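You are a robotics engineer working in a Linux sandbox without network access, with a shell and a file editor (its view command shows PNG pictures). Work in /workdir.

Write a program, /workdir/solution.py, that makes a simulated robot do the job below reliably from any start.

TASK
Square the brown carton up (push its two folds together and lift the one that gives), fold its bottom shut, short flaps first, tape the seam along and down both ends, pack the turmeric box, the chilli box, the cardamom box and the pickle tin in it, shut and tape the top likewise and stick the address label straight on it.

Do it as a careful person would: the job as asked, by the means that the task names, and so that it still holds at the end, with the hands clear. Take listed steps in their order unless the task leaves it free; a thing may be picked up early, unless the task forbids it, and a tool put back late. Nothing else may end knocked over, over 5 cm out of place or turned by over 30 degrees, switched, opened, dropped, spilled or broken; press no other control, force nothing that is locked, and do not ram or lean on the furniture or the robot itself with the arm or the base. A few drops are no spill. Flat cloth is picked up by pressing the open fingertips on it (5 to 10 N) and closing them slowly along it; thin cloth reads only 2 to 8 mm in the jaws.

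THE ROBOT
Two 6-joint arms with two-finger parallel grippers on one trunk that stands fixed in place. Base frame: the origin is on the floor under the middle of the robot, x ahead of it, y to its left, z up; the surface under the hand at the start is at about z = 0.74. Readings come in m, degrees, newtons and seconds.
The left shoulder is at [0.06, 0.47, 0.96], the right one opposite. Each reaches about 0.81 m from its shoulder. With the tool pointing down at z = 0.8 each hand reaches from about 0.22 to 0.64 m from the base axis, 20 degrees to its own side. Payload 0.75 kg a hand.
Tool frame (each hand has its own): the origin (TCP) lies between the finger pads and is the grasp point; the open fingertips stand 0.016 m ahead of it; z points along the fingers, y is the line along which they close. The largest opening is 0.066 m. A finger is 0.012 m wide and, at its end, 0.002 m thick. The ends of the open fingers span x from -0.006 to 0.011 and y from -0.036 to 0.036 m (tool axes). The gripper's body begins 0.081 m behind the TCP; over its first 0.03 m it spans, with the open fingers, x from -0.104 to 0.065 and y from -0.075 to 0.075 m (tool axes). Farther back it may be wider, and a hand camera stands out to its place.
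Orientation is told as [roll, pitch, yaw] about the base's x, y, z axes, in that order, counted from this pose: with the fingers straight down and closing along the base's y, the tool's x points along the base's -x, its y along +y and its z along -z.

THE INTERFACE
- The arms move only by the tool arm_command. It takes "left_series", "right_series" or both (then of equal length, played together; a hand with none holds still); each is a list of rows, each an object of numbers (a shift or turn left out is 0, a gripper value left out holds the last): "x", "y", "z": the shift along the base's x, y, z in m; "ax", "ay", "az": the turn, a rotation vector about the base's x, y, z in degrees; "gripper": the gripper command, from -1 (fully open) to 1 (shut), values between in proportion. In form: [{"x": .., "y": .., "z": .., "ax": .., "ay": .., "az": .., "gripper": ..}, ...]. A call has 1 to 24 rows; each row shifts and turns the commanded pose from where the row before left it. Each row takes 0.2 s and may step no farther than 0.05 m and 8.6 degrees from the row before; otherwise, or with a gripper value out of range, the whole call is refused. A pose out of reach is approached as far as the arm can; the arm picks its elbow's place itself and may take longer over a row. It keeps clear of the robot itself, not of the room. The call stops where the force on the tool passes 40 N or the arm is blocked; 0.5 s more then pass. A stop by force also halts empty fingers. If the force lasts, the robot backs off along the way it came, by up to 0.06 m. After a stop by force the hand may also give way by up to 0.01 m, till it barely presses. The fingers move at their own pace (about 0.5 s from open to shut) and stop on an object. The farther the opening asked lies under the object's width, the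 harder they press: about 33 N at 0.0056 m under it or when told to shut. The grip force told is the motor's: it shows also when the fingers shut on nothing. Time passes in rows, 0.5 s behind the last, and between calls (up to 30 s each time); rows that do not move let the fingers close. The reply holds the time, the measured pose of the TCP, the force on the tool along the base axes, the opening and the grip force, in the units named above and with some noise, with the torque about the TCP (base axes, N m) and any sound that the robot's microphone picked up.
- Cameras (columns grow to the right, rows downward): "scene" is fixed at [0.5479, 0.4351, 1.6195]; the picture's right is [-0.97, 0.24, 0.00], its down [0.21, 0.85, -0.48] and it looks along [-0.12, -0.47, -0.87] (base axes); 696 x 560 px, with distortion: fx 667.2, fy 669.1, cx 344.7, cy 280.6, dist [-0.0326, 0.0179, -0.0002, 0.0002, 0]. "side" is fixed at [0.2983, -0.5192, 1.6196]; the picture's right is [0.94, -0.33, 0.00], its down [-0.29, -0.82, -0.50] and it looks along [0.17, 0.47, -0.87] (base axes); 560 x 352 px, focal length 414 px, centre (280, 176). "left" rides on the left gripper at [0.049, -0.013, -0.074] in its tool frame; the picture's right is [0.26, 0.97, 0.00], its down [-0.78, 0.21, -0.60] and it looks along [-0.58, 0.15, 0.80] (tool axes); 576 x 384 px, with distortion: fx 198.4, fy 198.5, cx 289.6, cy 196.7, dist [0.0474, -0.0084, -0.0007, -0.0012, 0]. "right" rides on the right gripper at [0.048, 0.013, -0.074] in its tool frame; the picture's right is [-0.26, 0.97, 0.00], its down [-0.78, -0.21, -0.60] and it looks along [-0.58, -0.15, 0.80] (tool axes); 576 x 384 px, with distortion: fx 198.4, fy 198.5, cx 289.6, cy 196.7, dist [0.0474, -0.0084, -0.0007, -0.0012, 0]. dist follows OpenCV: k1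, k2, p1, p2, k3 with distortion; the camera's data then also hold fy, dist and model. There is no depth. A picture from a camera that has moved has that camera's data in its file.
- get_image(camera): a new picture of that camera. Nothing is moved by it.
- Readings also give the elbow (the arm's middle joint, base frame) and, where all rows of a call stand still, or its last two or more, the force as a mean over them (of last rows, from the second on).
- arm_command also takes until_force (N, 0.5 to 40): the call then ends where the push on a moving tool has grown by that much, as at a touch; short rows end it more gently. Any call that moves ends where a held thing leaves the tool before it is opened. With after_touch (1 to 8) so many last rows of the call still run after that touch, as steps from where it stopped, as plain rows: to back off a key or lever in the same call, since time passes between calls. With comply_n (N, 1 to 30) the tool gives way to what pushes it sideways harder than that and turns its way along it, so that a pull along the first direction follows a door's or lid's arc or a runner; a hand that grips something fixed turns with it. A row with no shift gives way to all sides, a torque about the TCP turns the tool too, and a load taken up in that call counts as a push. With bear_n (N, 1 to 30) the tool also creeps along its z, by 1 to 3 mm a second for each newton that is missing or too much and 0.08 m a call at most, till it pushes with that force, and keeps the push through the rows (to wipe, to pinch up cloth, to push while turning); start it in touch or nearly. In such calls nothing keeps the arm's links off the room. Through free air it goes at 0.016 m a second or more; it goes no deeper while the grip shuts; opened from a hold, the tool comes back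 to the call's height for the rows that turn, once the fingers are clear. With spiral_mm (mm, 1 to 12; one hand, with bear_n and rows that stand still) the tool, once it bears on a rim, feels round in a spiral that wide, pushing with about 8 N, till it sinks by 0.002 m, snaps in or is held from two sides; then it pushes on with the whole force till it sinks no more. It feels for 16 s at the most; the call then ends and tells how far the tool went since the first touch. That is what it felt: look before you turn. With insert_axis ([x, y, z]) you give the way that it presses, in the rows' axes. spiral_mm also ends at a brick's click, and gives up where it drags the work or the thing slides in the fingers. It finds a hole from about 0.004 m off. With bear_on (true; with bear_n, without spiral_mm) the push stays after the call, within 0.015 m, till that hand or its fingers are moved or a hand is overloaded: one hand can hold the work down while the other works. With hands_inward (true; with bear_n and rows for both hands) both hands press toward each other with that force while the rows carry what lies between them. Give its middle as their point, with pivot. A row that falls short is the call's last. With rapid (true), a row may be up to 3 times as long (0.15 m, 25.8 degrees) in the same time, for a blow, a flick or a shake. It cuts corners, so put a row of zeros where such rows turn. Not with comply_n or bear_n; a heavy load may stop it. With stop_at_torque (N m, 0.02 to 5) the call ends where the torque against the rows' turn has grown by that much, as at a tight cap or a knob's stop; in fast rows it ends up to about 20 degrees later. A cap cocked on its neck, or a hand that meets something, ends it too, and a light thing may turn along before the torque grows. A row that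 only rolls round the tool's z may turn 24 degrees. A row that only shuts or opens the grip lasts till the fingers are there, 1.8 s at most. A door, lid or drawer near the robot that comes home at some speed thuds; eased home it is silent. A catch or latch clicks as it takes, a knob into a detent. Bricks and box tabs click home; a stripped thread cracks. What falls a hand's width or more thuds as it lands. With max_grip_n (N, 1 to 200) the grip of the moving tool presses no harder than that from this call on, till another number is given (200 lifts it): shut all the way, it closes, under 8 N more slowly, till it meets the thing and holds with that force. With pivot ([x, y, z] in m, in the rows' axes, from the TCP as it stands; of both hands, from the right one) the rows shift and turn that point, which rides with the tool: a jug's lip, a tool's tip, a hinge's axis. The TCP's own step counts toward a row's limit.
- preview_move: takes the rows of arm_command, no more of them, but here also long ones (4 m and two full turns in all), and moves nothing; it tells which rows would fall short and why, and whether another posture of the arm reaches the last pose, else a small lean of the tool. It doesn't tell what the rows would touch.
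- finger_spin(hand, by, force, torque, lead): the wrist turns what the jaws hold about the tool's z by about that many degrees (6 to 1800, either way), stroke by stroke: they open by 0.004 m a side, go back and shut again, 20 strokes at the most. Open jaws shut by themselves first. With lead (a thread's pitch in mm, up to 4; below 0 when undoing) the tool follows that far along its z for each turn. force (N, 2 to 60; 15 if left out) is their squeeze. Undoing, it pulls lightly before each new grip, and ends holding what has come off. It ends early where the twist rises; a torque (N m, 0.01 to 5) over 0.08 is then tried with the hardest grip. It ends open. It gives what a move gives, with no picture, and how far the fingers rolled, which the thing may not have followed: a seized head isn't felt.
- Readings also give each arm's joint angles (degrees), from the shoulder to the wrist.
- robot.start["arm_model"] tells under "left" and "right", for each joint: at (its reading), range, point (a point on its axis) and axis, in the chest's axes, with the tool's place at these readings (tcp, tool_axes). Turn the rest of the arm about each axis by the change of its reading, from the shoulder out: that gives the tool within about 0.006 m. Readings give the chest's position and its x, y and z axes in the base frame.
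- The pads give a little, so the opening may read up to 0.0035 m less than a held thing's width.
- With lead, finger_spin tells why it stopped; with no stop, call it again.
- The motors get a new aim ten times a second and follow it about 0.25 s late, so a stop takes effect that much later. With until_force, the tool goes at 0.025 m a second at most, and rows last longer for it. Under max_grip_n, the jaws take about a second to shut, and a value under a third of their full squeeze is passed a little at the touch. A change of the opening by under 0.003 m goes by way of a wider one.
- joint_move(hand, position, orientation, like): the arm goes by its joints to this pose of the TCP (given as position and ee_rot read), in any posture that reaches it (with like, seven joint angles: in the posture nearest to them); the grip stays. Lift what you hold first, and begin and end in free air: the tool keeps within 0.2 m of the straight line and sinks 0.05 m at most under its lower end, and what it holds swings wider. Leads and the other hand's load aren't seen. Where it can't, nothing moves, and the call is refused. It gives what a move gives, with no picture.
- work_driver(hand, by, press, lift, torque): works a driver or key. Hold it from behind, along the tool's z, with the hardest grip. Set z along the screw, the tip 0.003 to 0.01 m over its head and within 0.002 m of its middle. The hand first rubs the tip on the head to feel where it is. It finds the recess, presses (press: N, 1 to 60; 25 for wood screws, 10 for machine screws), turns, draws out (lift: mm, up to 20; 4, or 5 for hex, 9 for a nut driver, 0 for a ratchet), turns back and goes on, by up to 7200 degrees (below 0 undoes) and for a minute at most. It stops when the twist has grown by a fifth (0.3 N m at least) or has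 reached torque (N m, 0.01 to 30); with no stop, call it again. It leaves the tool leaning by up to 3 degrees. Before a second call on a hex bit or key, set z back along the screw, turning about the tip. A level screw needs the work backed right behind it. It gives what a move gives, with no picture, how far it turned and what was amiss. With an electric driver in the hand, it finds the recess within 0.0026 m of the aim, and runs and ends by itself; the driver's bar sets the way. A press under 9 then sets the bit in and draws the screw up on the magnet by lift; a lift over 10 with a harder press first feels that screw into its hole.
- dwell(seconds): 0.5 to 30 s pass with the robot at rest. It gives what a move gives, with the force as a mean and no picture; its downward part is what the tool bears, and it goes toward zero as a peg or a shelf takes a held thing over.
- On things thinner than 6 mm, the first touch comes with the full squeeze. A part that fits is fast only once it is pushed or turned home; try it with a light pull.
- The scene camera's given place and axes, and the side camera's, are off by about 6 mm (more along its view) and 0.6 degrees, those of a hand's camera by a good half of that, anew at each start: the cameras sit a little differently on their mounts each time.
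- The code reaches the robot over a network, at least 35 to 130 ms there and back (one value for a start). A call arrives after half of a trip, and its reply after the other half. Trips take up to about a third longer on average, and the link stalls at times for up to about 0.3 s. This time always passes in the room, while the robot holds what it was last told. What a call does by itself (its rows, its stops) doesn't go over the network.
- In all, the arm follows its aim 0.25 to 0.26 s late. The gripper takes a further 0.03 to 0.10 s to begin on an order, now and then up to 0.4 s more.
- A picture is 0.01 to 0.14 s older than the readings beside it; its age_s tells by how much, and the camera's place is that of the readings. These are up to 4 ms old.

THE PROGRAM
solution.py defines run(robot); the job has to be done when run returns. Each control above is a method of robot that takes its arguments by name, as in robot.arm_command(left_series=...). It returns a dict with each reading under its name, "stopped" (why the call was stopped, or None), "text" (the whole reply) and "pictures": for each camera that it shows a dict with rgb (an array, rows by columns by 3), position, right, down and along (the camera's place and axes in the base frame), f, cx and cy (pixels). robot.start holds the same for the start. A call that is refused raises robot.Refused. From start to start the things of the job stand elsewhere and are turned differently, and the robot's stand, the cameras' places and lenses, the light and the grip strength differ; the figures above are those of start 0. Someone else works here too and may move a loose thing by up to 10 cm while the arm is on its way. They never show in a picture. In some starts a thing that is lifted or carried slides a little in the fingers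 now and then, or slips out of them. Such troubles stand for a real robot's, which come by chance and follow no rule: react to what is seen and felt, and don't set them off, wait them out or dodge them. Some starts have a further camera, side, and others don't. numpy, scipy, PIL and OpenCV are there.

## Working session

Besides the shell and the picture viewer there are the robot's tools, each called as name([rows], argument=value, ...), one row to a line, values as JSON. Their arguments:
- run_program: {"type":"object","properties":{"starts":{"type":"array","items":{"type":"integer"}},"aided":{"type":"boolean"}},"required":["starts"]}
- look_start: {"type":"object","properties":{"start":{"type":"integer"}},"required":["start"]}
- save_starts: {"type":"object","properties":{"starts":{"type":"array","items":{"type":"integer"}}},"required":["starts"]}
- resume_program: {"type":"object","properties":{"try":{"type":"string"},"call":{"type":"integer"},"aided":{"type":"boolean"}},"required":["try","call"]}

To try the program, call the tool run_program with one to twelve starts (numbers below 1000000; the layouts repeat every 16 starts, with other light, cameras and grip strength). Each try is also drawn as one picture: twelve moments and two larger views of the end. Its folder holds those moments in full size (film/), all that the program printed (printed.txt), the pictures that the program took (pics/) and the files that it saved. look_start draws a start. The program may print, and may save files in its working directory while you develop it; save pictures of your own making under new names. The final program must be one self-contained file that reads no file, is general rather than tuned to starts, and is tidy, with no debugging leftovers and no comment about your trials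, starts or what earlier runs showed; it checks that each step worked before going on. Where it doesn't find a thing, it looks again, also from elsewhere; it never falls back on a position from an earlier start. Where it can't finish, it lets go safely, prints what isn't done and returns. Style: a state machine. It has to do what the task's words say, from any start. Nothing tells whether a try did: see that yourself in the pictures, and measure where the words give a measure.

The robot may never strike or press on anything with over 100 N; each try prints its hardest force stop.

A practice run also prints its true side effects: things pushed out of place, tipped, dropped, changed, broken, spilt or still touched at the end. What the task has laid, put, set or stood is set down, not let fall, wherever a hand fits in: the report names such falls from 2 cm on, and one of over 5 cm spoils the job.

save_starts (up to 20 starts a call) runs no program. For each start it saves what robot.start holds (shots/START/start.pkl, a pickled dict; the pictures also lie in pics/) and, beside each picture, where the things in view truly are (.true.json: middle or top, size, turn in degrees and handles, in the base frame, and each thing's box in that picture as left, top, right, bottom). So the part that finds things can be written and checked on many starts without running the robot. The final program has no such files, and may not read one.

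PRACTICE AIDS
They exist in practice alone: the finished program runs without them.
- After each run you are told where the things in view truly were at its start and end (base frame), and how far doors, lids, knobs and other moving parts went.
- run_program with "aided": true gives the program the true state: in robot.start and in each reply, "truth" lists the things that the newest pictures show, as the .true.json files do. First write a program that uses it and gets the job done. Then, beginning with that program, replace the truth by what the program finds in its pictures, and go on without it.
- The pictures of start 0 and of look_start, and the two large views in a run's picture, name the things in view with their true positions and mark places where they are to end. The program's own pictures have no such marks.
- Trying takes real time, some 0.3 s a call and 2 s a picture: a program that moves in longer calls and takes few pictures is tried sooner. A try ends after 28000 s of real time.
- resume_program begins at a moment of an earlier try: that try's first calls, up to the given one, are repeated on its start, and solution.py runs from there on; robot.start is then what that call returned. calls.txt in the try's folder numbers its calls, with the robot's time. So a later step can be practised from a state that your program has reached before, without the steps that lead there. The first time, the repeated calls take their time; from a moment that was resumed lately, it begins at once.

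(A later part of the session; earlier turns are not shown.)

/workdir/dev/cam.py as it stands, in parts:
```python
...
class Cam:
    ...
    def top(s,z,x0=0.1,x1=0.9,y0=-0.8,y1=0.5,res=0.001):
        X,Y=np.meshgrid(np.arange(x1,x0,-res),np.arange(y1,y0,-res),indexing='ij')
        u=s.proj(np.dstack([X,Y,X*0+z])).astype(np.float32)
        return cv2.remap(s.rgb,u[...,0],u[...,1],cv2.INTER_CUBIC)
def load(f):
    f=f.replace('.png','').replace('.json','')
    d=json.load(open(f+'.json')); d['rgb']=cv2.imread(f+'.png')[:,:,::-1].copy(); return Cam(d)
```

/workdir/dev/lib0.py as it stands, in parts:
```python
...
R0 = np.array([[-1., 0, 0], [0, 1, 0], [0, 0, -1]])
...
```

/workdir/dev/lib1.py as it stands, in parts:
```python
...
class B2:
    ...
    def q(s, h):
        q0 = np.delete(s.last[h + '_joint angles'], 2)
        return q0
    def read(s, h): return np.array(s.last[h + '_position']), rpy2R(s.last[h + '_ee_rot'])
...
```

```bash
cd /workdir && ls && cat dev/lib0.py && cat dev/lib1.py
```

```text
__pycache__
dev
pics
runs
shots
solution.py
start0
v
import numpy as np, json, pickle, time
import cv2
from scipy.spatial.transform import Rotation as Rot
np.set_printoptions(precision=4, suppress=True, linewidth=160)
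R0 = np.array([[-1., 0, 0], [0, 1, 0], [0, 0, -1]])
def unit(v):
    v = np.asarray(v, float); return v / np.linalg.norm(v)
def rpy2R(rpy): return Rot.from_euler('xyz', rpy, degrees=True).as_matrix() @ R0
def R2rpy(R): return Rot.from_matrix(R @ R0.T).as_euler('xyz', degrees=True)
def rot(axis, deg): return Rot.from_rotvec(unit(axis) * np.radians(deg)).as_matrix()
def frame(z, x):
    z = unit(z); x = np.asarray(x, float); x = unit(x - z * (x @ z))
    return np.column_stack([x, np.cross(z, x), z])
class Bot:
    def __init__(s, robot):
        s.r = robot; s.last = robot.start
        s.cmd = {h: s.pose(h) for h in ('left', 'right')}
    def pose(s, h): return np.array(s.last[h + '_position']), rpy2R(s.last[h + '_ee_rot'])
    def show(s, tag=''):
        for h in ('left', 'right'):
            p, R = s.pose(h); pc, Rc = s.cmd[h]
            print(tag, h, 't', s.last['t'], p, 'err', (p - pc) * 1000, np.degrees(Rot.from_matrix(R @ Rc.T).as_rotvec()).round(1), 'F', s.last[h + '_ft_force'], 'q', s.last[h + '_joint angles'], 'w', s.last[h+'_gripper_width'], s.last['stopped'])
    def move(s, left=None, right=None, step=0.03, ang=6, still=0, **kw):
        goals = {h: g for h, g in (('left', left), ('right', right)) if g is not None}
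        n = 1; d = {}
        for h, g in goals.items():
            p, R = s.cmd[h]
            gp = p if g[0] is None else np.array(g[0], float); gR = R if g[1] is None else g[1]
            d[h] = (gp - p, np.degrees(Rot.from_matrix(gR @ R.T).as_rotvec()), g[2] if len(g) > 2 else None)
            n = max(n, int(np.ceil(np.linalg.norm(d[h][0]) / step)), int(np.ceil(np.linalg.norm(d[h][1]) / ang)))
            s.cmd[h] = (gp, gR)
        ser = {}
        for h, (dp, dr, g) in d.items():
            row = dict(zip(('x', 'y', 'z', 'ax', 'ay', 'az'), map(float, np.r_[dp, dr] / n)))
            if g is not None: row['gripper'] = g
            ser[h] = [row] * n + [{'x': 0.0}] * still
        for i in range(0, n + still, 24):
            s.last = s.r.arm_command(**{h + '_series': v[i:i + 24] for h, v in ser.items()}, **kw)
            if s.last['stopped']: print('STOPPED', s.last['stopped']); break
        return s.last
LOG = open('log.txt', 'w')
def log(*a):
    print(*a, file=LOG); LOG.flush()
def _show(s, tag='', hands=('left','right')):
    for h in hands:
        p, R = s.pose(h); pc, Rc = s.cmd[h]
        log(tag, h[0], 't', s.last['t'], p, 'err', ((p - pc) * 1000).round(0), np.degrees(Rot.from_matrix(R @ Rc.T).as_rotvec()).round(1), 'F', s.last[h + '_ft_force'], 'q', np.round(s.last[h + '_joint angles']).astype(int), 'w', s.last[h+'_gripper_width'], s.last['stopped'] or '', [ (k,v) for k,v in s.last.items() if 'sound' in k or 'hear' in k] or '')
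Bot.show = _show
def look(b, tag, *cams):
    th = {}
    for c in cams or ('scene',):
        r = b.r.get_image(camera=c)
        for t in r.get('truth') or []: th[t['name']] = t
    s = ''
    for n in sorted(th):
        t = th[n]
        if 'now' in t: s += ' %s=%d' % (''.join(w[0] for w in n.split()[2:]), t['now'])
    for n in ('brown carton', 'red tape gun'):
        if n in th: s += ' | %s %s yaw %s tilt %s' % (n, th[n]['centre'], th[n]['yaw'], th[n]['tilt'])
    log('LOOK', tag, s, [n for n in th if 'tape' in n and 'gun' not in n] or '')
    return th
def tip(p, R, g=None):
    return (np.array(p) - 0.016 * R[:, 2], R, g)
SH = {'left': np.array([0.06, 0.47, 0.96]), 'right': np.array([0.06, -0.47, 0.96])}
SG = {'left': -1., 'right': 1.}
QLO = np.array([-175, -104, 2, -175, -105, -175.]); QHI = np.array([175, 70, 178, 175, 126, 175.])
def Rx(a): c, s = np.cos(a), np.sin(a); return np.array([[1, 0, 0], [0, c, -s], [0, s, c]])
def Ry(a): c, s = np.cos(a), np.sin(a); return np.array([[c, 0, s], [0, 1, 0], [-s, 0, c]])
def Rz(a): c, s = np.cos(a), np.sin(a); return np.array([[c, -s, 0], [s, c, 0], [0, 0, 1]])
def fk(h, q, full=False):
    q = np.radians(q); g = SG[h]
    R1 = Rz(g * q[0]); R2 = R1 @ Ry(q[1]); e = SH[h] + R2 @ [0.05955, 0, 0.3]
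    R3 = R2 @ Ry(q[2]); w = e + R3[:, 2] * 0.3
    R4 = R3 @ Rz(g * q[3]); R5 = R4 @ Ry(q[4]); R6 = R5 @ Rz(g * q[5])
    p = w + R6[:, 2] * 0.1997
    if full: return p, R6, np.array([SH[h], SH[h], e, w, w, w]), np.array([g * R1[:, 2], R2[:, 1], R3[:, 1], g * R4[:, 2], R5[:, 1], g * R6[:, 2]])
    return p, R6
def ik(h, p, R, flip=False):
    g = SG[h]; w = p - R[:, 2] * 0.1997 - SH[h]
    yaw = np.arctan2(w[1], w[0]); r = np.hypot(w[0], w[1]); d = np.linalg.norm(w)
    a = np.hypot(0.3, 0.05955); off = np.arctan2(0.05955, 0.3)
    c = (d * d - a * a - 0.09) / (0.6 * a)
    if abs(c) > 1: return None
    el = np.arccos(c); sh = np.arctan2(r, w[2]) - np.arctan2(0.3 * np.sin(el), a + 0.3 * c)
    M = (Rz(yaw) @ Ry(sh + el)).T @ R
    s = -1 if flip else 1
    q4 = np.arctan2(s * M[1, 2], s * M[0, 2]); q5 = s * np.arccos(np.clip(M[2, 2], -1, 1)); q6 = np.arctan2(s * M[2, 1], -s * M[2, 0])
    return np.degrees([g * yaw, sh - off, el + off, g * q4, q5, g * q6])
def inlim(q, m=3): return q is not None and bool(np.all(q > QLO + m) and np.all(q < QHI - m))
OFF = {'right': np.array([-1.1, -0.2, 0.9, 3.5, -2.7, -3.6]), 'left': np.array([1.5, -0.8, 1.3, -2.1, -3.7, -2.2])}
sn = lambda a: np.sin(np.radians(a)); cs = lambda a: np.cos(np.radians(a))
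def rv(R): return np.degrees(Rot.from_matrix(R).as_rotvec())
def vr(v): return Rot.from_rotvec(np.radians(v)).as_matrix()
PLAY = np.array([.15, .85, .45, .05, .15, .15])
TIP = np.array([0.002, 0, 0.016])
class B2:
    def __init__(s, robot):
        s.r = robot; s.last = robot.start
        if 'left_position' not in s.last: s.last = robot.dwell(seconds=0.5)
        s.d = {h: np.zeros(6) for h in SH}; s.cmd = {}; s.aim = {}; s.qa = {}; s.pt = {h: TIP for h in SH}
        for h in SH: s.sync(h)
    def q(s, h):
        q0 = np.delete(s.last[h + '_joint angles'], 2)
        return q0
    def read(s, h): return np.array(s.last[h + '_position']), rpy2R(s.last[h + '_ee_rot'])
    def pose(s, h): return fk(h, s.q(h) + OFF[h])
    def sync(s, h):
        s.cmd[h] = fk(h, s.q(h) + PLAY * s.d[h]); s.aim[h] = s.pose(h); s.qa[h] = s.q(h) + OFF[h]
    def point(s, h):
        p, R = s.pose(h); return p + R @ s.pt[h]
    def goal(s, h):
        p, R = s.aim[h]; return p + R @ s.pt[h], R
    def show(s, tag='', hands=SH):
        for h in hands:
            p, R = s.pose(h); g, Rc = s.goal(h)
            log(tag, h[0], 't', s.last['t'], s.point(h).round(3), 'err', np.int32(np.round((s.point(h) - g) * 1000)), rv(R @ Rc.T).round(0), 'F', np.int32(s.last[h + '_ft_force']), 'q', np.int32(s.q(h)), 'w', s.last[h + '_gripper_width'], (s.last['stopped'] or '')[:75], [(k, v) for k, v in s.last.items() if k not in KNOWN and not k.startswith(('left', 'right', 'stopped'))] or '')
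    def go(s, left=None, right=None, v=0.035, w=7, still=0, tag=None, **kw):
        W = {h: (g if isinstance(g, list) else [g]) for h, g in (('left', left), ('right', right)) if g is not None}
        cur = {h: s.goal(h) for h in W}; rows = {h: [] for h in W}; st = {h: [] for h in W}
        for k in range(max(len(g) for g in W.values())):
            d = {}; n = 1
            for h, g in W.items():
                g = g[k] if k < len(g) else (None, None); p, R = cur[h]
                gp = p if g[0] is None else np.array(g[0], float); gR = R if g[1] is None else g[1]
                a = rv(gR @ R.T); d[h] = (p, R, gp - p, a, g[2] if len(g) > 2 else None); cur[h] = (gp, gR)
                L = np.linalg.norm(gp - p); A = np.linalg.norm(a)
                n = max(n, int(np.ceil(max(L / v, A / w, (L + np.radians(A) * np.linalg.norm(s.pt[h])) / .04))))
            for h, (p, R, dp, a, g) in d.items():
                for i in range(1, n + 1):
                    Ri = vr(a * i / n) @ R; pi = p + dp * i / n - Ri @ s.pt[h]
                    qs = [q for q in (ik(h, pi, Ri), ik(h, pi, Ri, True)) if q is not None]
                    assert qs, ('unreachable', h, pi)
                    q = min(qs, key=lambda q: np.abs(q - s.qa[h]).sum())
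                    if not inlim(q - OFF[h], 0) or np.abs(q - s.qa[h]).max() > 40: log('   LIMIT/JUMP', h, q.round(0))
                    s.d[h] = np.clip(s.d[h] + (q - s.qa[h]) / .15, -1, 1); s.qa[h] = q; pc, Rc = fk(h, q - OFF[h] + PLAY * s.d[h]); p0, Q0 = s.cmd[h]
                    x = pc - p0; t = rv(Rc @ Q0.T); x *= min(1, .0499 / (np.linalg.norm(x) + 1e-9)); t *= min(1, 8.55 / (np.linalg.norm(t) + 1e-9))
                    s.cmd[h] = (p0 + x, vr(t) @ Q0); s.aim[h] = (pi, Ri)
                    row = dict(zip(('x', 'y', 'z', 'ax', 'ay', 'az'), map(float, np.r_[x, t])))
                    if g is not None: row['gripper'] = float(np.clip(1 - 2 * g / 0.066, -1, 1))
                    rows[h].append(row)
        for h in rows: rows[h] += [{'x': 0.0}] * still
        for i in range(0, len(rows[h]), 24):
            s.last = s.r.arm_command(**{h + '_series': r[i:i + 24] for h, r in rows.items()}, **kw)
            if s.last['stopped']:
                s.show('STOP', W)
                for h in W: s.sync(h)
                return s.last
        if tag is not None: s.show(tag, W)
        return s.last
    def fix(s, *hands, tag=None):
        g = {h: s.goal(h) for h in hands}
        for h in hands: s.sync(h)
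        s.go(**g, tag=tag, still=1)
KNOWN = {'stopped', 'text', 't', 'chest position', 'chest axes', 'pictures', 'truth'}
```

```bash
cd /workdir && cat dev/e4.py && cat dev/e6.py && cat dev/mk.sh dev/dry.py dev/lg.sh dev/last.sh dev/mont.py dev/cam.py
```

```text
def run(robot):
    b = B2(robot)
    X=0.446; yA=0.035; yB=-0.205; yC=-0.375; Z=0.743
    RR=lambda a: frame([0,sn(a),-cs(a)],[0,-1,-1])
    RL=lambda a: frame([0,-sn(a),-cs(a)],[0,1,-1])
    b.go(left=[([X,yA+0.006,0.86],RL(20),.05),([X,yA+0.006,0.79],None)], right=[([X,yC-0.015,0.9],RR(18),.05),([X,yC-0.015,0.79],None)])
    b.fix('left','right')
    b.go(left=([X,yA+0.006,0.742],None), right=([X,yC-0.012,0.745],None),v=.01,tag='down')
    b.go(right=([X,yC+0.018,0.746],None),v=.004); b.show('push')
    th=look(b,'push','left','right')
    yB=-.196; r=.161
    for a in (5,10,20,30,45):
        b.go(right=([X,yB-r*cs(a),Z+r*sn(a)],RR(18+a*.8)),left=(None,RL(min(25,max(20,a-20)))),v=.008,tag=a)
        th=look(b,a,'right')
    look(b,a,'side','left','scene')
    b.go(right=[([X,yC-.01,Z+.12],None),([X,yC-.01,1.0],None)],left=([X,yA+.06,.9],None),tag='rel')
    look(b,'rel','scene','side')
def run(robot):
    b = B2(robot)
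    X=0.446; yA=0.035; yB=-0.205; yC=-0.375; Z=0.743
    RR=lambda a: frame([0,sn(a),-cs(a)],[0,-1,-1])
    RL=lambda a: frame([0,-sn(a),-cs(a)],[-1,0,0])
    b.go(left=[([X,yA+0.01,0.86],RL(10),.0),([X,yA+0.01,0.79],None)], right=[([X,yC-0.015,0.9],RR(18),.05),([X,yC-0.015,0.79],None)])
    b.fix('left','right')
    b.go(left=[([X,yA+0.01,0.748],RL(0)),([X,yA+0.07,0.748],None),([X,yA+0.02,0.748],RL(42)),([X,yA+0.003,0.748],None),([X,yA+0.003,0.741],None)], right=([X,yC-0.012,0.745],None),v=.015,tag='down')
    b.go(right=([X,yC+0.018,0.746],None),v=.004); b.show('push')
    yB=-.201
    def arc(a,r=.167,d=0.): return ([X,yB-r*cs(a)+d,Z+r*sn(a)],RR(min(18+a*.8,70)))
    b.go(right=[arc(a,.167,.011) for a in (5,10,20)]+[arc(30,.167,.003),arc(45,.165,-.002)],v=.01,tag=45)
    look(b,45,'side')
    b.go(right=[arc(a,.16,-.003) for a in (60,75,90)],v=.01,tag=90); look(b,90,'side','scene')
    b.go(right=[arc(a,.16,-.003) for a in (75,)],v=.01,tag=75); look(b,75,'side')
    b.go(right=[arc(a,.16,-.003) for a in (60,)],v=.01,tag=60); look(b,60,'side')
    b.go(right=[arc(a,.16,-.003) for a in (50,)],v=.01,tag=50); look(b,50,'side')
    b.go(right=[arc(a,.16,-.003) for a in (60,75,90,100)],left=(None,RL(48)),v=.01,tag=100); look(b,100,'side')
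    robot.dwell(seconds=10); look(b,'dwell','side')
    b.go(right=[arc(a,.16,-.003) for a in (90,75,)],v=.01,tag=75); look(b,75,'side')
    b.go(right=[arc(a,.16,-.003) for a in (60,)],v=.01,tag=60); look(b,60,'side')
    b.go(right=[arc(a,.16,-.003) for a in (75,90,)],v=.01,tag=90); look(b,90,'side')
    b.go(left=[([X,yA+.02,.748],None),([X,yA+.04,.748],None)],v=.005); look(b,'leftoff','side')
#!/bin/bash
cd /workdir; cat dev/lib0.py dev/lib1.py "$@" > solution.py; python3 dev/dry.py 2>&1 | tail -20; date
import sys,os,pickle,runpy,numpy as np,json
os.chdir('/tmp'); G=runpy.run_path('/workdir/solution.py'); fk,ik,vr,R2rpy=G['fk'],G['ik'],G['vr'],G['R2rpy']
class Fake:
    class Refused(Exception): pass
    def __init__(s):
        s.start=pickle.load(open(os.environ.get('ST') or '/workdir/shots/0/start.pkl','rb')); s.L=dict(s.start)
        s.q={h:np.delete(s.start[h+'_joint angles'],2) for h in ('left','right')}; s.c={h:fk(h,s.q[h]) for h in s.q}
    def arm_command(s,**k):
        for h in s.q:
            for r in k.get(h+'_series',[]):
                p,R=s.c[h]; s.c[h]=(p+[r.get(a,0) for a in 'xyz'],vr([r.get('a'+a,0) for a in 'xyz'])@R)
                s.q[h]=min((ik(h,*s.c[h],f) for f in (0,1)),key=lambda q:abs(q-s.q[h]).sum())
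                if s.q[h][2]<25: print('near stretch',h,s.c[h][0])
                if 'gripper' in r: s.L[h+'_gripper_width']=(1-r['gripper'])*.033
            s.L[h+'_joint angles']=list(np.insert(s.q[h],2,0)); s.L[h+'_position']=list(s.c[h][0]); s.L[h+'_ee_rot']=list(R2rpy(s.c[h][1]))
        return dict(s.L)
    def dwell(s,**k): return dict(s.L)
    def get_image(s,**k): return {'pictures':s.start.get('pictures'),'truth':json.load(open('/workdir/shots/0/pics/000_scene.true.json'))['things']}
G['run'](Fake())
L=[l for l in open('/tmp/log.txt') if 'LIMIT' in l]; print(''.join(L[:12]),'dry ok')
#!/bin/bash
R=$(/workdir/dev/last.sh); date; echo $R; cat $R/log.txt; ls $R/pics | grep png | sed 's/.png//' | tr '\n' ' '; tail -1 $R/calls.txt
#!/bin/bash
ls -d /workdir/runs/* | tail -${1:-1} | head -1
#!/usr/bin/env python3
"""mont.py out cols scale files...  (file[:x0,y0,x1,y1])"""
import sys,cv2,numpy as np,os
out,cols,sc=sys.argv[1],int(sys.argv[2]),float(sys.argv[3])
ims=[]
for f in sys.argv[4:]:
    crop=None
    if ':' in f: f,c=f.split(':'); crop=list(map(int,c.split(',')))
    im=cv2.imread(f)
    if crop: im=im[crop[1]:crop[3],crop[0]:crop[2]]
    im=cv2.resize(im,None,fx=sc,fy=sc,interpolation=cv2.INTER_CUBIC if sc>1 else cv2.INTER_AREA)
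    g=float(os.environ.get('G',0.8))
    im=(255*(im/255.)**g).astype(np.uint8)
    cv2.putText(im,os.path.basename(f)[:-4],(4,14),0,0.5,(0,255,255),1)
    ims.append(im)
H=max(i.shape[0] for i in ims);W=max(i.shape[1] for i in ims)
rows=(len(ims)+cols-1)//cols
M=np.zeros((rows*H,cols*W,3),np.uint8)
for k,i in enumerate(ims): M[k//cols*H:k//cols*H+i.shape[0],k%cols*W:k%cols*W+i.shape[1]]=i
cv2.imwrite(out,M); print(M.shape)
import numpy as np, cv2, json, pickle
class Cam:
    def __init__(s, d):
        s.p=np.array(d['position'],float); s.R=np.array([d['right'],d['down'],d['along']],float)
        s.K=np.array([[d['f'],0,d['cx']],[0,d.get('fy',d['f']),d['cy']],[0,0,1]]); s.d=np.array(d.get('dist',[0]*5),float); s.rgb=d.get('rgb')
    def proj(s,P):
        P=np.asarray(P,float); Q=(P.reshape(-1,3)-s.p)@s.R.T
        x,y=Q[:,0]/Q[:,2],Q[:,1]/Q[:,2]; r2=x*x+y*y; k1,k2,p1,p2,k3=s.d
        f=1+k1*r2+k2*r2**2+k3*r2**3
        u=np.c_[(x*f+2*p1*x*y+p2*(r2+2*x*x))*s.K[0,0]+s.K[0,2],(y*f+p1*(r2+2*y*y)+2*p2*x*y)*s.K[1,1]+s.K[1,2]]
        u[(Q[:,2]<=0)|(r2>4.5)]=-1000
        return u.reshape(P.shape[:-1]+(2,))
    def ray(s,uv):
        n=cv2.undistortPoints(np.array(uv,float).reshape(-1,1,2),s.K,s.d).reshape(-1,2)
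        return np.c_[n,np.ones(len(n))]@s.R
    def onz(s,uv,z):
        r=s.ray(uv); return s.p+r*((z-s.p[2])/r[:,2])[:,None]
    def top(s,z,x0=0.1,x1=0.9,y0=-0.8,y1=0.5,res=0.001):
        X,Y=np.meshgrid(np.arange(x1,x0,-res),np.arange(y1,y0,-res),indexing='ij')
        u=s.proj(np.dstack([X,Y,X*0+z])).astype(np.float32)
        return cv2.remap(s.rgb,u[...,0],u[...,1],cv2.INTER_CUBIC)
def load(f):
    f=f.replace('.png','').replace('.json','')
    d=json.load(open(f+'.json')); d['rgb']=cv2.imread(f+'.png')[:,:,::-1].copy(); return Cam(d)
```

View /workdir/start0/pics/000_scene.png

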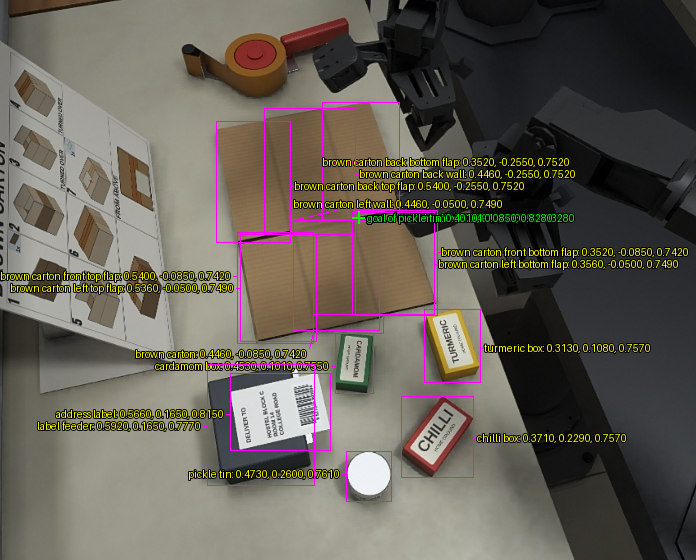

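```bash
cd /workdir && ls runs; for r in runs/002* runs/003*; do echo $r; ls $r/pics | grep png | tr '\n' ' '; done; python3 -c "
import json
for t in json.load(open('shots/0/pics/000_right.true.json'))['things']: print(t)
" | cut -c1-420 | grep -v flap
```

```text
002_start0
003_start0
004_start0
004_start11
004_start3
005_start0
006_start0
007_start0
008_start0
009_start0
010_start0
011_start0
runs/002_start0
000_left.png 000_right.png 000_scene.png 000_side.png 005_right.png 006_scene.png 007_side.png 009_right.png 011_right.png 015_right.png 016_scene.png 017_side.png runs/003_start0
000_left.png 000_right.png 000_scene.png 000_side.png 005_scene.png 006_left.png 007_right.png 009_scene.png 010_left.png 011_right.png 013_scene.png 014_left.png 015_right.png 017_scene.png 019_scene.png 021_scene.png 023_scene.png 024_side.png 025_left.png 026_right.png {'name': 'brown carton', 'centre': [0.446, -0.085, 0.742], 'size': [0.24, 0.101, 0.004], 'yaw': -90.0, 'tilt': 0, 'foot_top_z': [0.74, 0.743]}
{'name': 'turmeric box', 'centre': [0.313, 0.108, 0.757], 'size': [0.09, 0.05, 0.034], 'yaw': -90.0, 'tilt': 0, 'foot_top_z': [0.74, 0.774], 'box': [381, 3, 477, 76]}
{'name': 'brown carton inside', 'top': [0.401, -0.085, 0.828], 'size': [0.228, 0.158], 'yaw': -90.0}
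{'name': 'chilli box', 'centre': [0.371, 0.229, 0.757], 'size': [0.09, 0.05, 0.034], 'yaw': -142.0, 'tilt': 0, 'foot_top_z': [0.74, 0.774], 'box': [465, 22, 554, 109]}
{'name': 'cardamom box', 'centre': [0.453, 0.101, 0.755], 'size': [0.075, 0.045, 0.03], 'yaw': 70.0, 'tilt': 0, 'foot_top_z': [0.74, 0.77], 'box': [381, 127, 437, 144]}
{'name': 'pickle tin', 'centre': [0.473, 0.26, 0.761], 'size': [0.056, 0.056, 0.042], 'yaw': 174.0, 'tilt': 0, 'foot_top_z': [0.74, 0.782], 'box': [477, 115, 541, 151]}
{'name': 'address label', 'centre': [0.566, 0.165, 0.815], 'size': [0.076, 0.114, 0.0], 'yaw': -90.0, 'tilt': 0, 'foot_top_z': [0.814, 0.816], 'box': [457, 226, 470, 231]}
{'name': 'brown carton left wall', 'centre': [0.446, -0.05, 0.749], 'moves': 'turns', 'axis': [-1.0, 0.0, 0.0], 'pivot': [0.446, -0.135, 0.75], 'now': 2.0, 'shut_open': [90.0, 0.0], 'box': [264, 122, 364, 192]}
{'name': 'brown carton back wall', 'centre': [0.446, -0.255, 0.752], 'moves': 'turns', 'axis': [-1.0, 0.0, 0.0], 'pivot': [0.446, -0.375, 0.75], 'now': 178.0, 'shut_open': [90.0, 0.0], 'box': [130, 143, 278, 206]}
{'name': 'label feeder', 'centre': [0.592, 0.165, 0.777], 'size': [0.12, 0.118, 0.075], 'yaw': -90.0, 'tilt': 0, 'foot_top_z': [0.74, 0.815], 'box': [463, 227, 480, 238]}
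```

```bash
cd /workdir && P=runs/002_start0/pics; python3 dev/mont.py v/a.png 2 1.3 $P/005_right.png $P/009_right.png $P/011_right.png $P/015_right.png; python3 -c "
import json
for t in json.load(open('shots/0/pics/000_scene.true.json'))['things']: print(t)
" | cut -c1-420 | grep  flap
```

```text
(998, 1498, 3)
{'name': 'brown carton left bottom flap', 'centre': [0.356, -0.05, 0.749], 'handles': [[0.321, -0.077, 0.75]], 'moves': 'turns', 'axis': [0.0, -1.0, 0.03], 'pivot': [0.399, -0.05, 0.749], 'now': 0.0, 'shut_open': [90.0, 0.0], 'box': [352, 212, 434, 314]}
{'name': 'brown carton front bottom flap', 'centre': [0.352, -0.085, 0.742], 'handles': [[0.317, -0.046, 0.742]], 'moves': 'turns', 'axis': [0.0, 1.0, 0.0], 'pivot': [0.395, -0.085, 0.742], 'now': 0.0, 'shut_open': [90.0, 0.0], 'box': [355, 210, 437, 315]}
{'name': 'brown carton back bottom flap', 'centre': [0.352, -0.255, 0.752], 'handles': [[0.317, -0.294, 0.752]], 'moves': 'turns', 'axis': [0.0, -1.0, 0.0], 'pivot': [0.395, -0.255, 0.752], 'now': 0.0, 'shut_open': [90.0, 0.0], 'box': [322, 102, 399, 219]}
{'name': 'brown carton left top flap', 'centre': [0.536, -0.05, 0.749], 'handles': [[0.571, -0.05, 0.749]], 'moves': 'turns', 'axis': [0.0, 1.0, -0.03], 'pivot': [0.493, -0.05, 0.749], 'now': 0.0, 'shut_open': [90.0, 0.0], 'box': [240, 234, 316, 341]}
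{'name': 'brown carton front top flap', 'centre': [0.54, -0.085, 0.742], 'handles': [[0.575, -0.085, 0.742]], 'moves': 'turns', 'axis': [0.0, -1.0, 0.0], 'pivot': [0.497, -0.085, 0.742], 'now': 0.0, 'shut_open': [90.0, 0.0], 'box': [237, 232, 313, 343]}
{'name': 'brown carton back top flap', 'centre': [0.54, -0.255, 0.752], 'handles': [[0.575, -0.255, 0.752]], 'moves': 'turns', 'axis': [0.0, 1.0, 0.0], 'pivot': [0.497, -0.255, 0.752], 'now': 0.0, 'shut_open': [90.0, 0.0], 'box': [216, 121, 290, 242]}
```

View /workdir/v/a.png

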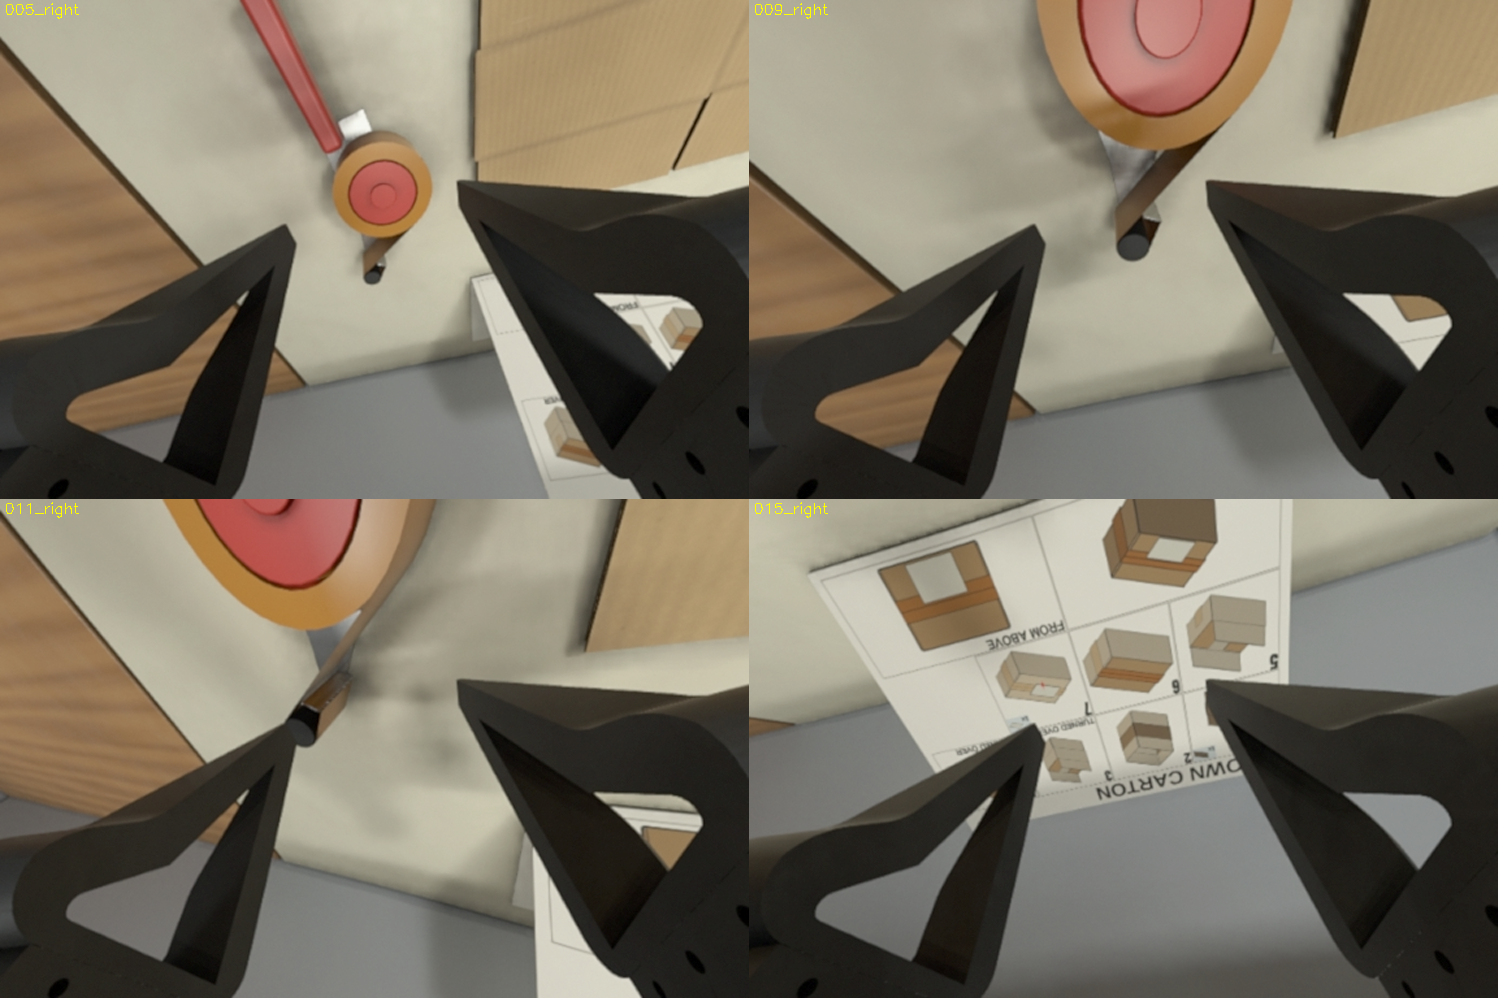

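```bash
cd /workdir && cat runs/002_start0/pics/009_right.json; echo; cat dev/c4.py | head -60; cat >> dev/cam.py <<'E'
_G={}
def lib():
    if not _G:
        import os; c=os.getcwd(); os.chdir('/tmp'); exec(open('/workdir/dev/lib0.py').read()+open('/workdir/dev/lib1.py').read(),_G); os.chdir(c)
    return _G
def loadh(f,st=0):
    G=lib(); c=load(f); h='left' if 'left' in f.split('/')[-1] else 'right'
    S=pickle.load(open('/workdir/shots/%d/start.pkl'%st,'rb')); c0=Cam(S['pictures'][h]); p0=np.array(S[h+'_position']); R0=G['rpy2R'](S[h+'_ee_rot'])
    mp=R0.T@(c0.p-p0); mR=c0.R@R0
    R=c.R.T@mR; p=c.p-R@mp
    qs=[G['ik'](h,p,R,fl) for fl in (0,1)]; q=min(qs,key=lambda q:abs(q[3]))
    p,R=G['fk'](h,q+G['OFF'][h]); c.p=p+R@mp; c.R=mR@R.T; return c
E
cat > /tmp/t.py <<'E'
import sys; sys.path.insert(0,'dev')
from cam import *
P='runs/002_start0/pics/'
def grid(im,x1,y1,res):
    im=np.ascontiguousarray(im)
    for x in np.arange(0.28,0.66,0.02):
        r=int((x1-x)/res); cv2.line(im,(0,r),(6,r),(255,255,0)); cv2.putText(im,'%.2f'%x,(8,r+4),0,.35,(0,0,255))
        for y in np.arange(-0.60,-0.42,0.02): cv2.circle(im,(int((y1-y)/res),r),1,(0,255,255),-1)
    for y in np.arange(-0.60,-0.42,0.04): cv2.putText(im,'%.2f'%y,(int((y1-y)/res)-16,12),0,.35,(0,0,255))
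    return im
ims=[grid(loadh(P+f).top(z,0.28,0.65,-0.6,-0.42,0.0005),.65,-.42,.0005) for f,z in (('005_right',.796),('009_right',.796),('011_right',.796),('005_right',.743))]
cv2.imwrite('v/a.png',np.hstack(ims)[:,:,::-1])
E
python3 /tmp/t.py
```

```text
{"position": [0.4958, -0.5167, 0.9471], "right": [0.2583, 0.9659, 0.0177], "down": [0.7817, -0.2197, 0.5837], "along": [0.5677, -0.137, -0.8118], "f": 198.4, "cx": 289.6, "cy": 196.7, "fy": 198.5, "dist": [0.0474, -0.0084, -0.0007, -0.0012, 0], "model": "radial", "age_s": 0.025}
import sys,os; sys.path.insert(0,'/workdir/dev'); os.chdir('/tmp')
exec(open('/workdir/dev/lib0.py').read())
np.set_printoptions(precision=1,suppress=True,linewidth=200)
out=pickle.load(open('/workdir/dev/pnp.pkl','rb'))
def grav(h,q):
    p,R,O,A=fk(h,q,True); e,w=O[2],O[3]
    ms=[(0.8,(O[0]+e)/2+0*e,1),(0.7,e+(w-e)*.6,2),(0.9,w+R[:,2]*.085-R[:,0]*.012,5)]
    t=np.zeros(6)
    for m,c,k in ms:
        for j in range(k+1): t[j]+=A[j]@np.cross(c-O[j],[0,0,-9.81*m])
    return t
for key,D in out.items():
    h=key[1]
    for mode in ('off','off+cam','off+cam+g'):
        As=[];bs=[]
        for q,x,sd,R,qc in D:
            p,R,O,A=fk(h,q,True); J=np.vstack([np.cross(A,p-O).T,A.T])*np.pi/180
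            M=[J]; pr=[3]*6
            if 'cam' in mode: M.append(np.block([[R*1e-3,np.zeros((3,3))],[np.zeros((3,3)),R*np.pi/180]])); pr+=[3]*3+[.4]*3
            if '+g' in mode: M.append((J*grav(h,q))[:,1:5]); pr+=[1,1,5,5]
            W=np.r_[[1/.002]*3,[57/.4]*3]
            As.append(np.hstack(M)*W[:,None]); bs.append(x*W)
        A_=np.vstack(As+[np.diag(1/np.array(pr))]); b_=np.r_[np.concatenate(bs),np.zeros(len(pr))]
        w=np.ones(len(b_))
        for it in range(5):
            s=np.linalg.lstsq(A_*w[:,None],b_*w,rcond=None)[0]; r=b_-A_@s; w=1/np.sqrt(1+(r/2)**2)
        r=(r[:len(D)*6].reshape(-1,6))*([2]*3+[.4]*3)
        print(key,mode,s,'rms',np.sqrt((r**2).mean(0)))
D=out[(0,'right')]; h='right'; q0=None
for key in [(0,'right'),(3,'left')]:
  h=key[1]; q0=np.zeros(6)
  for q,x,sd,R,qc in out[key]:
    p,R,O,A=fk(h,q,True); J=np.vstack([np.cross(A,p-O).T,A.T])*np.pi/180
    print(q.round(0),'dq',np.linalg.solve(J,x),'g',grav(h,q)[1:]*[1,1,10,10,10],'dir',np.sign(q-q0).astype(int)); q0=q
```

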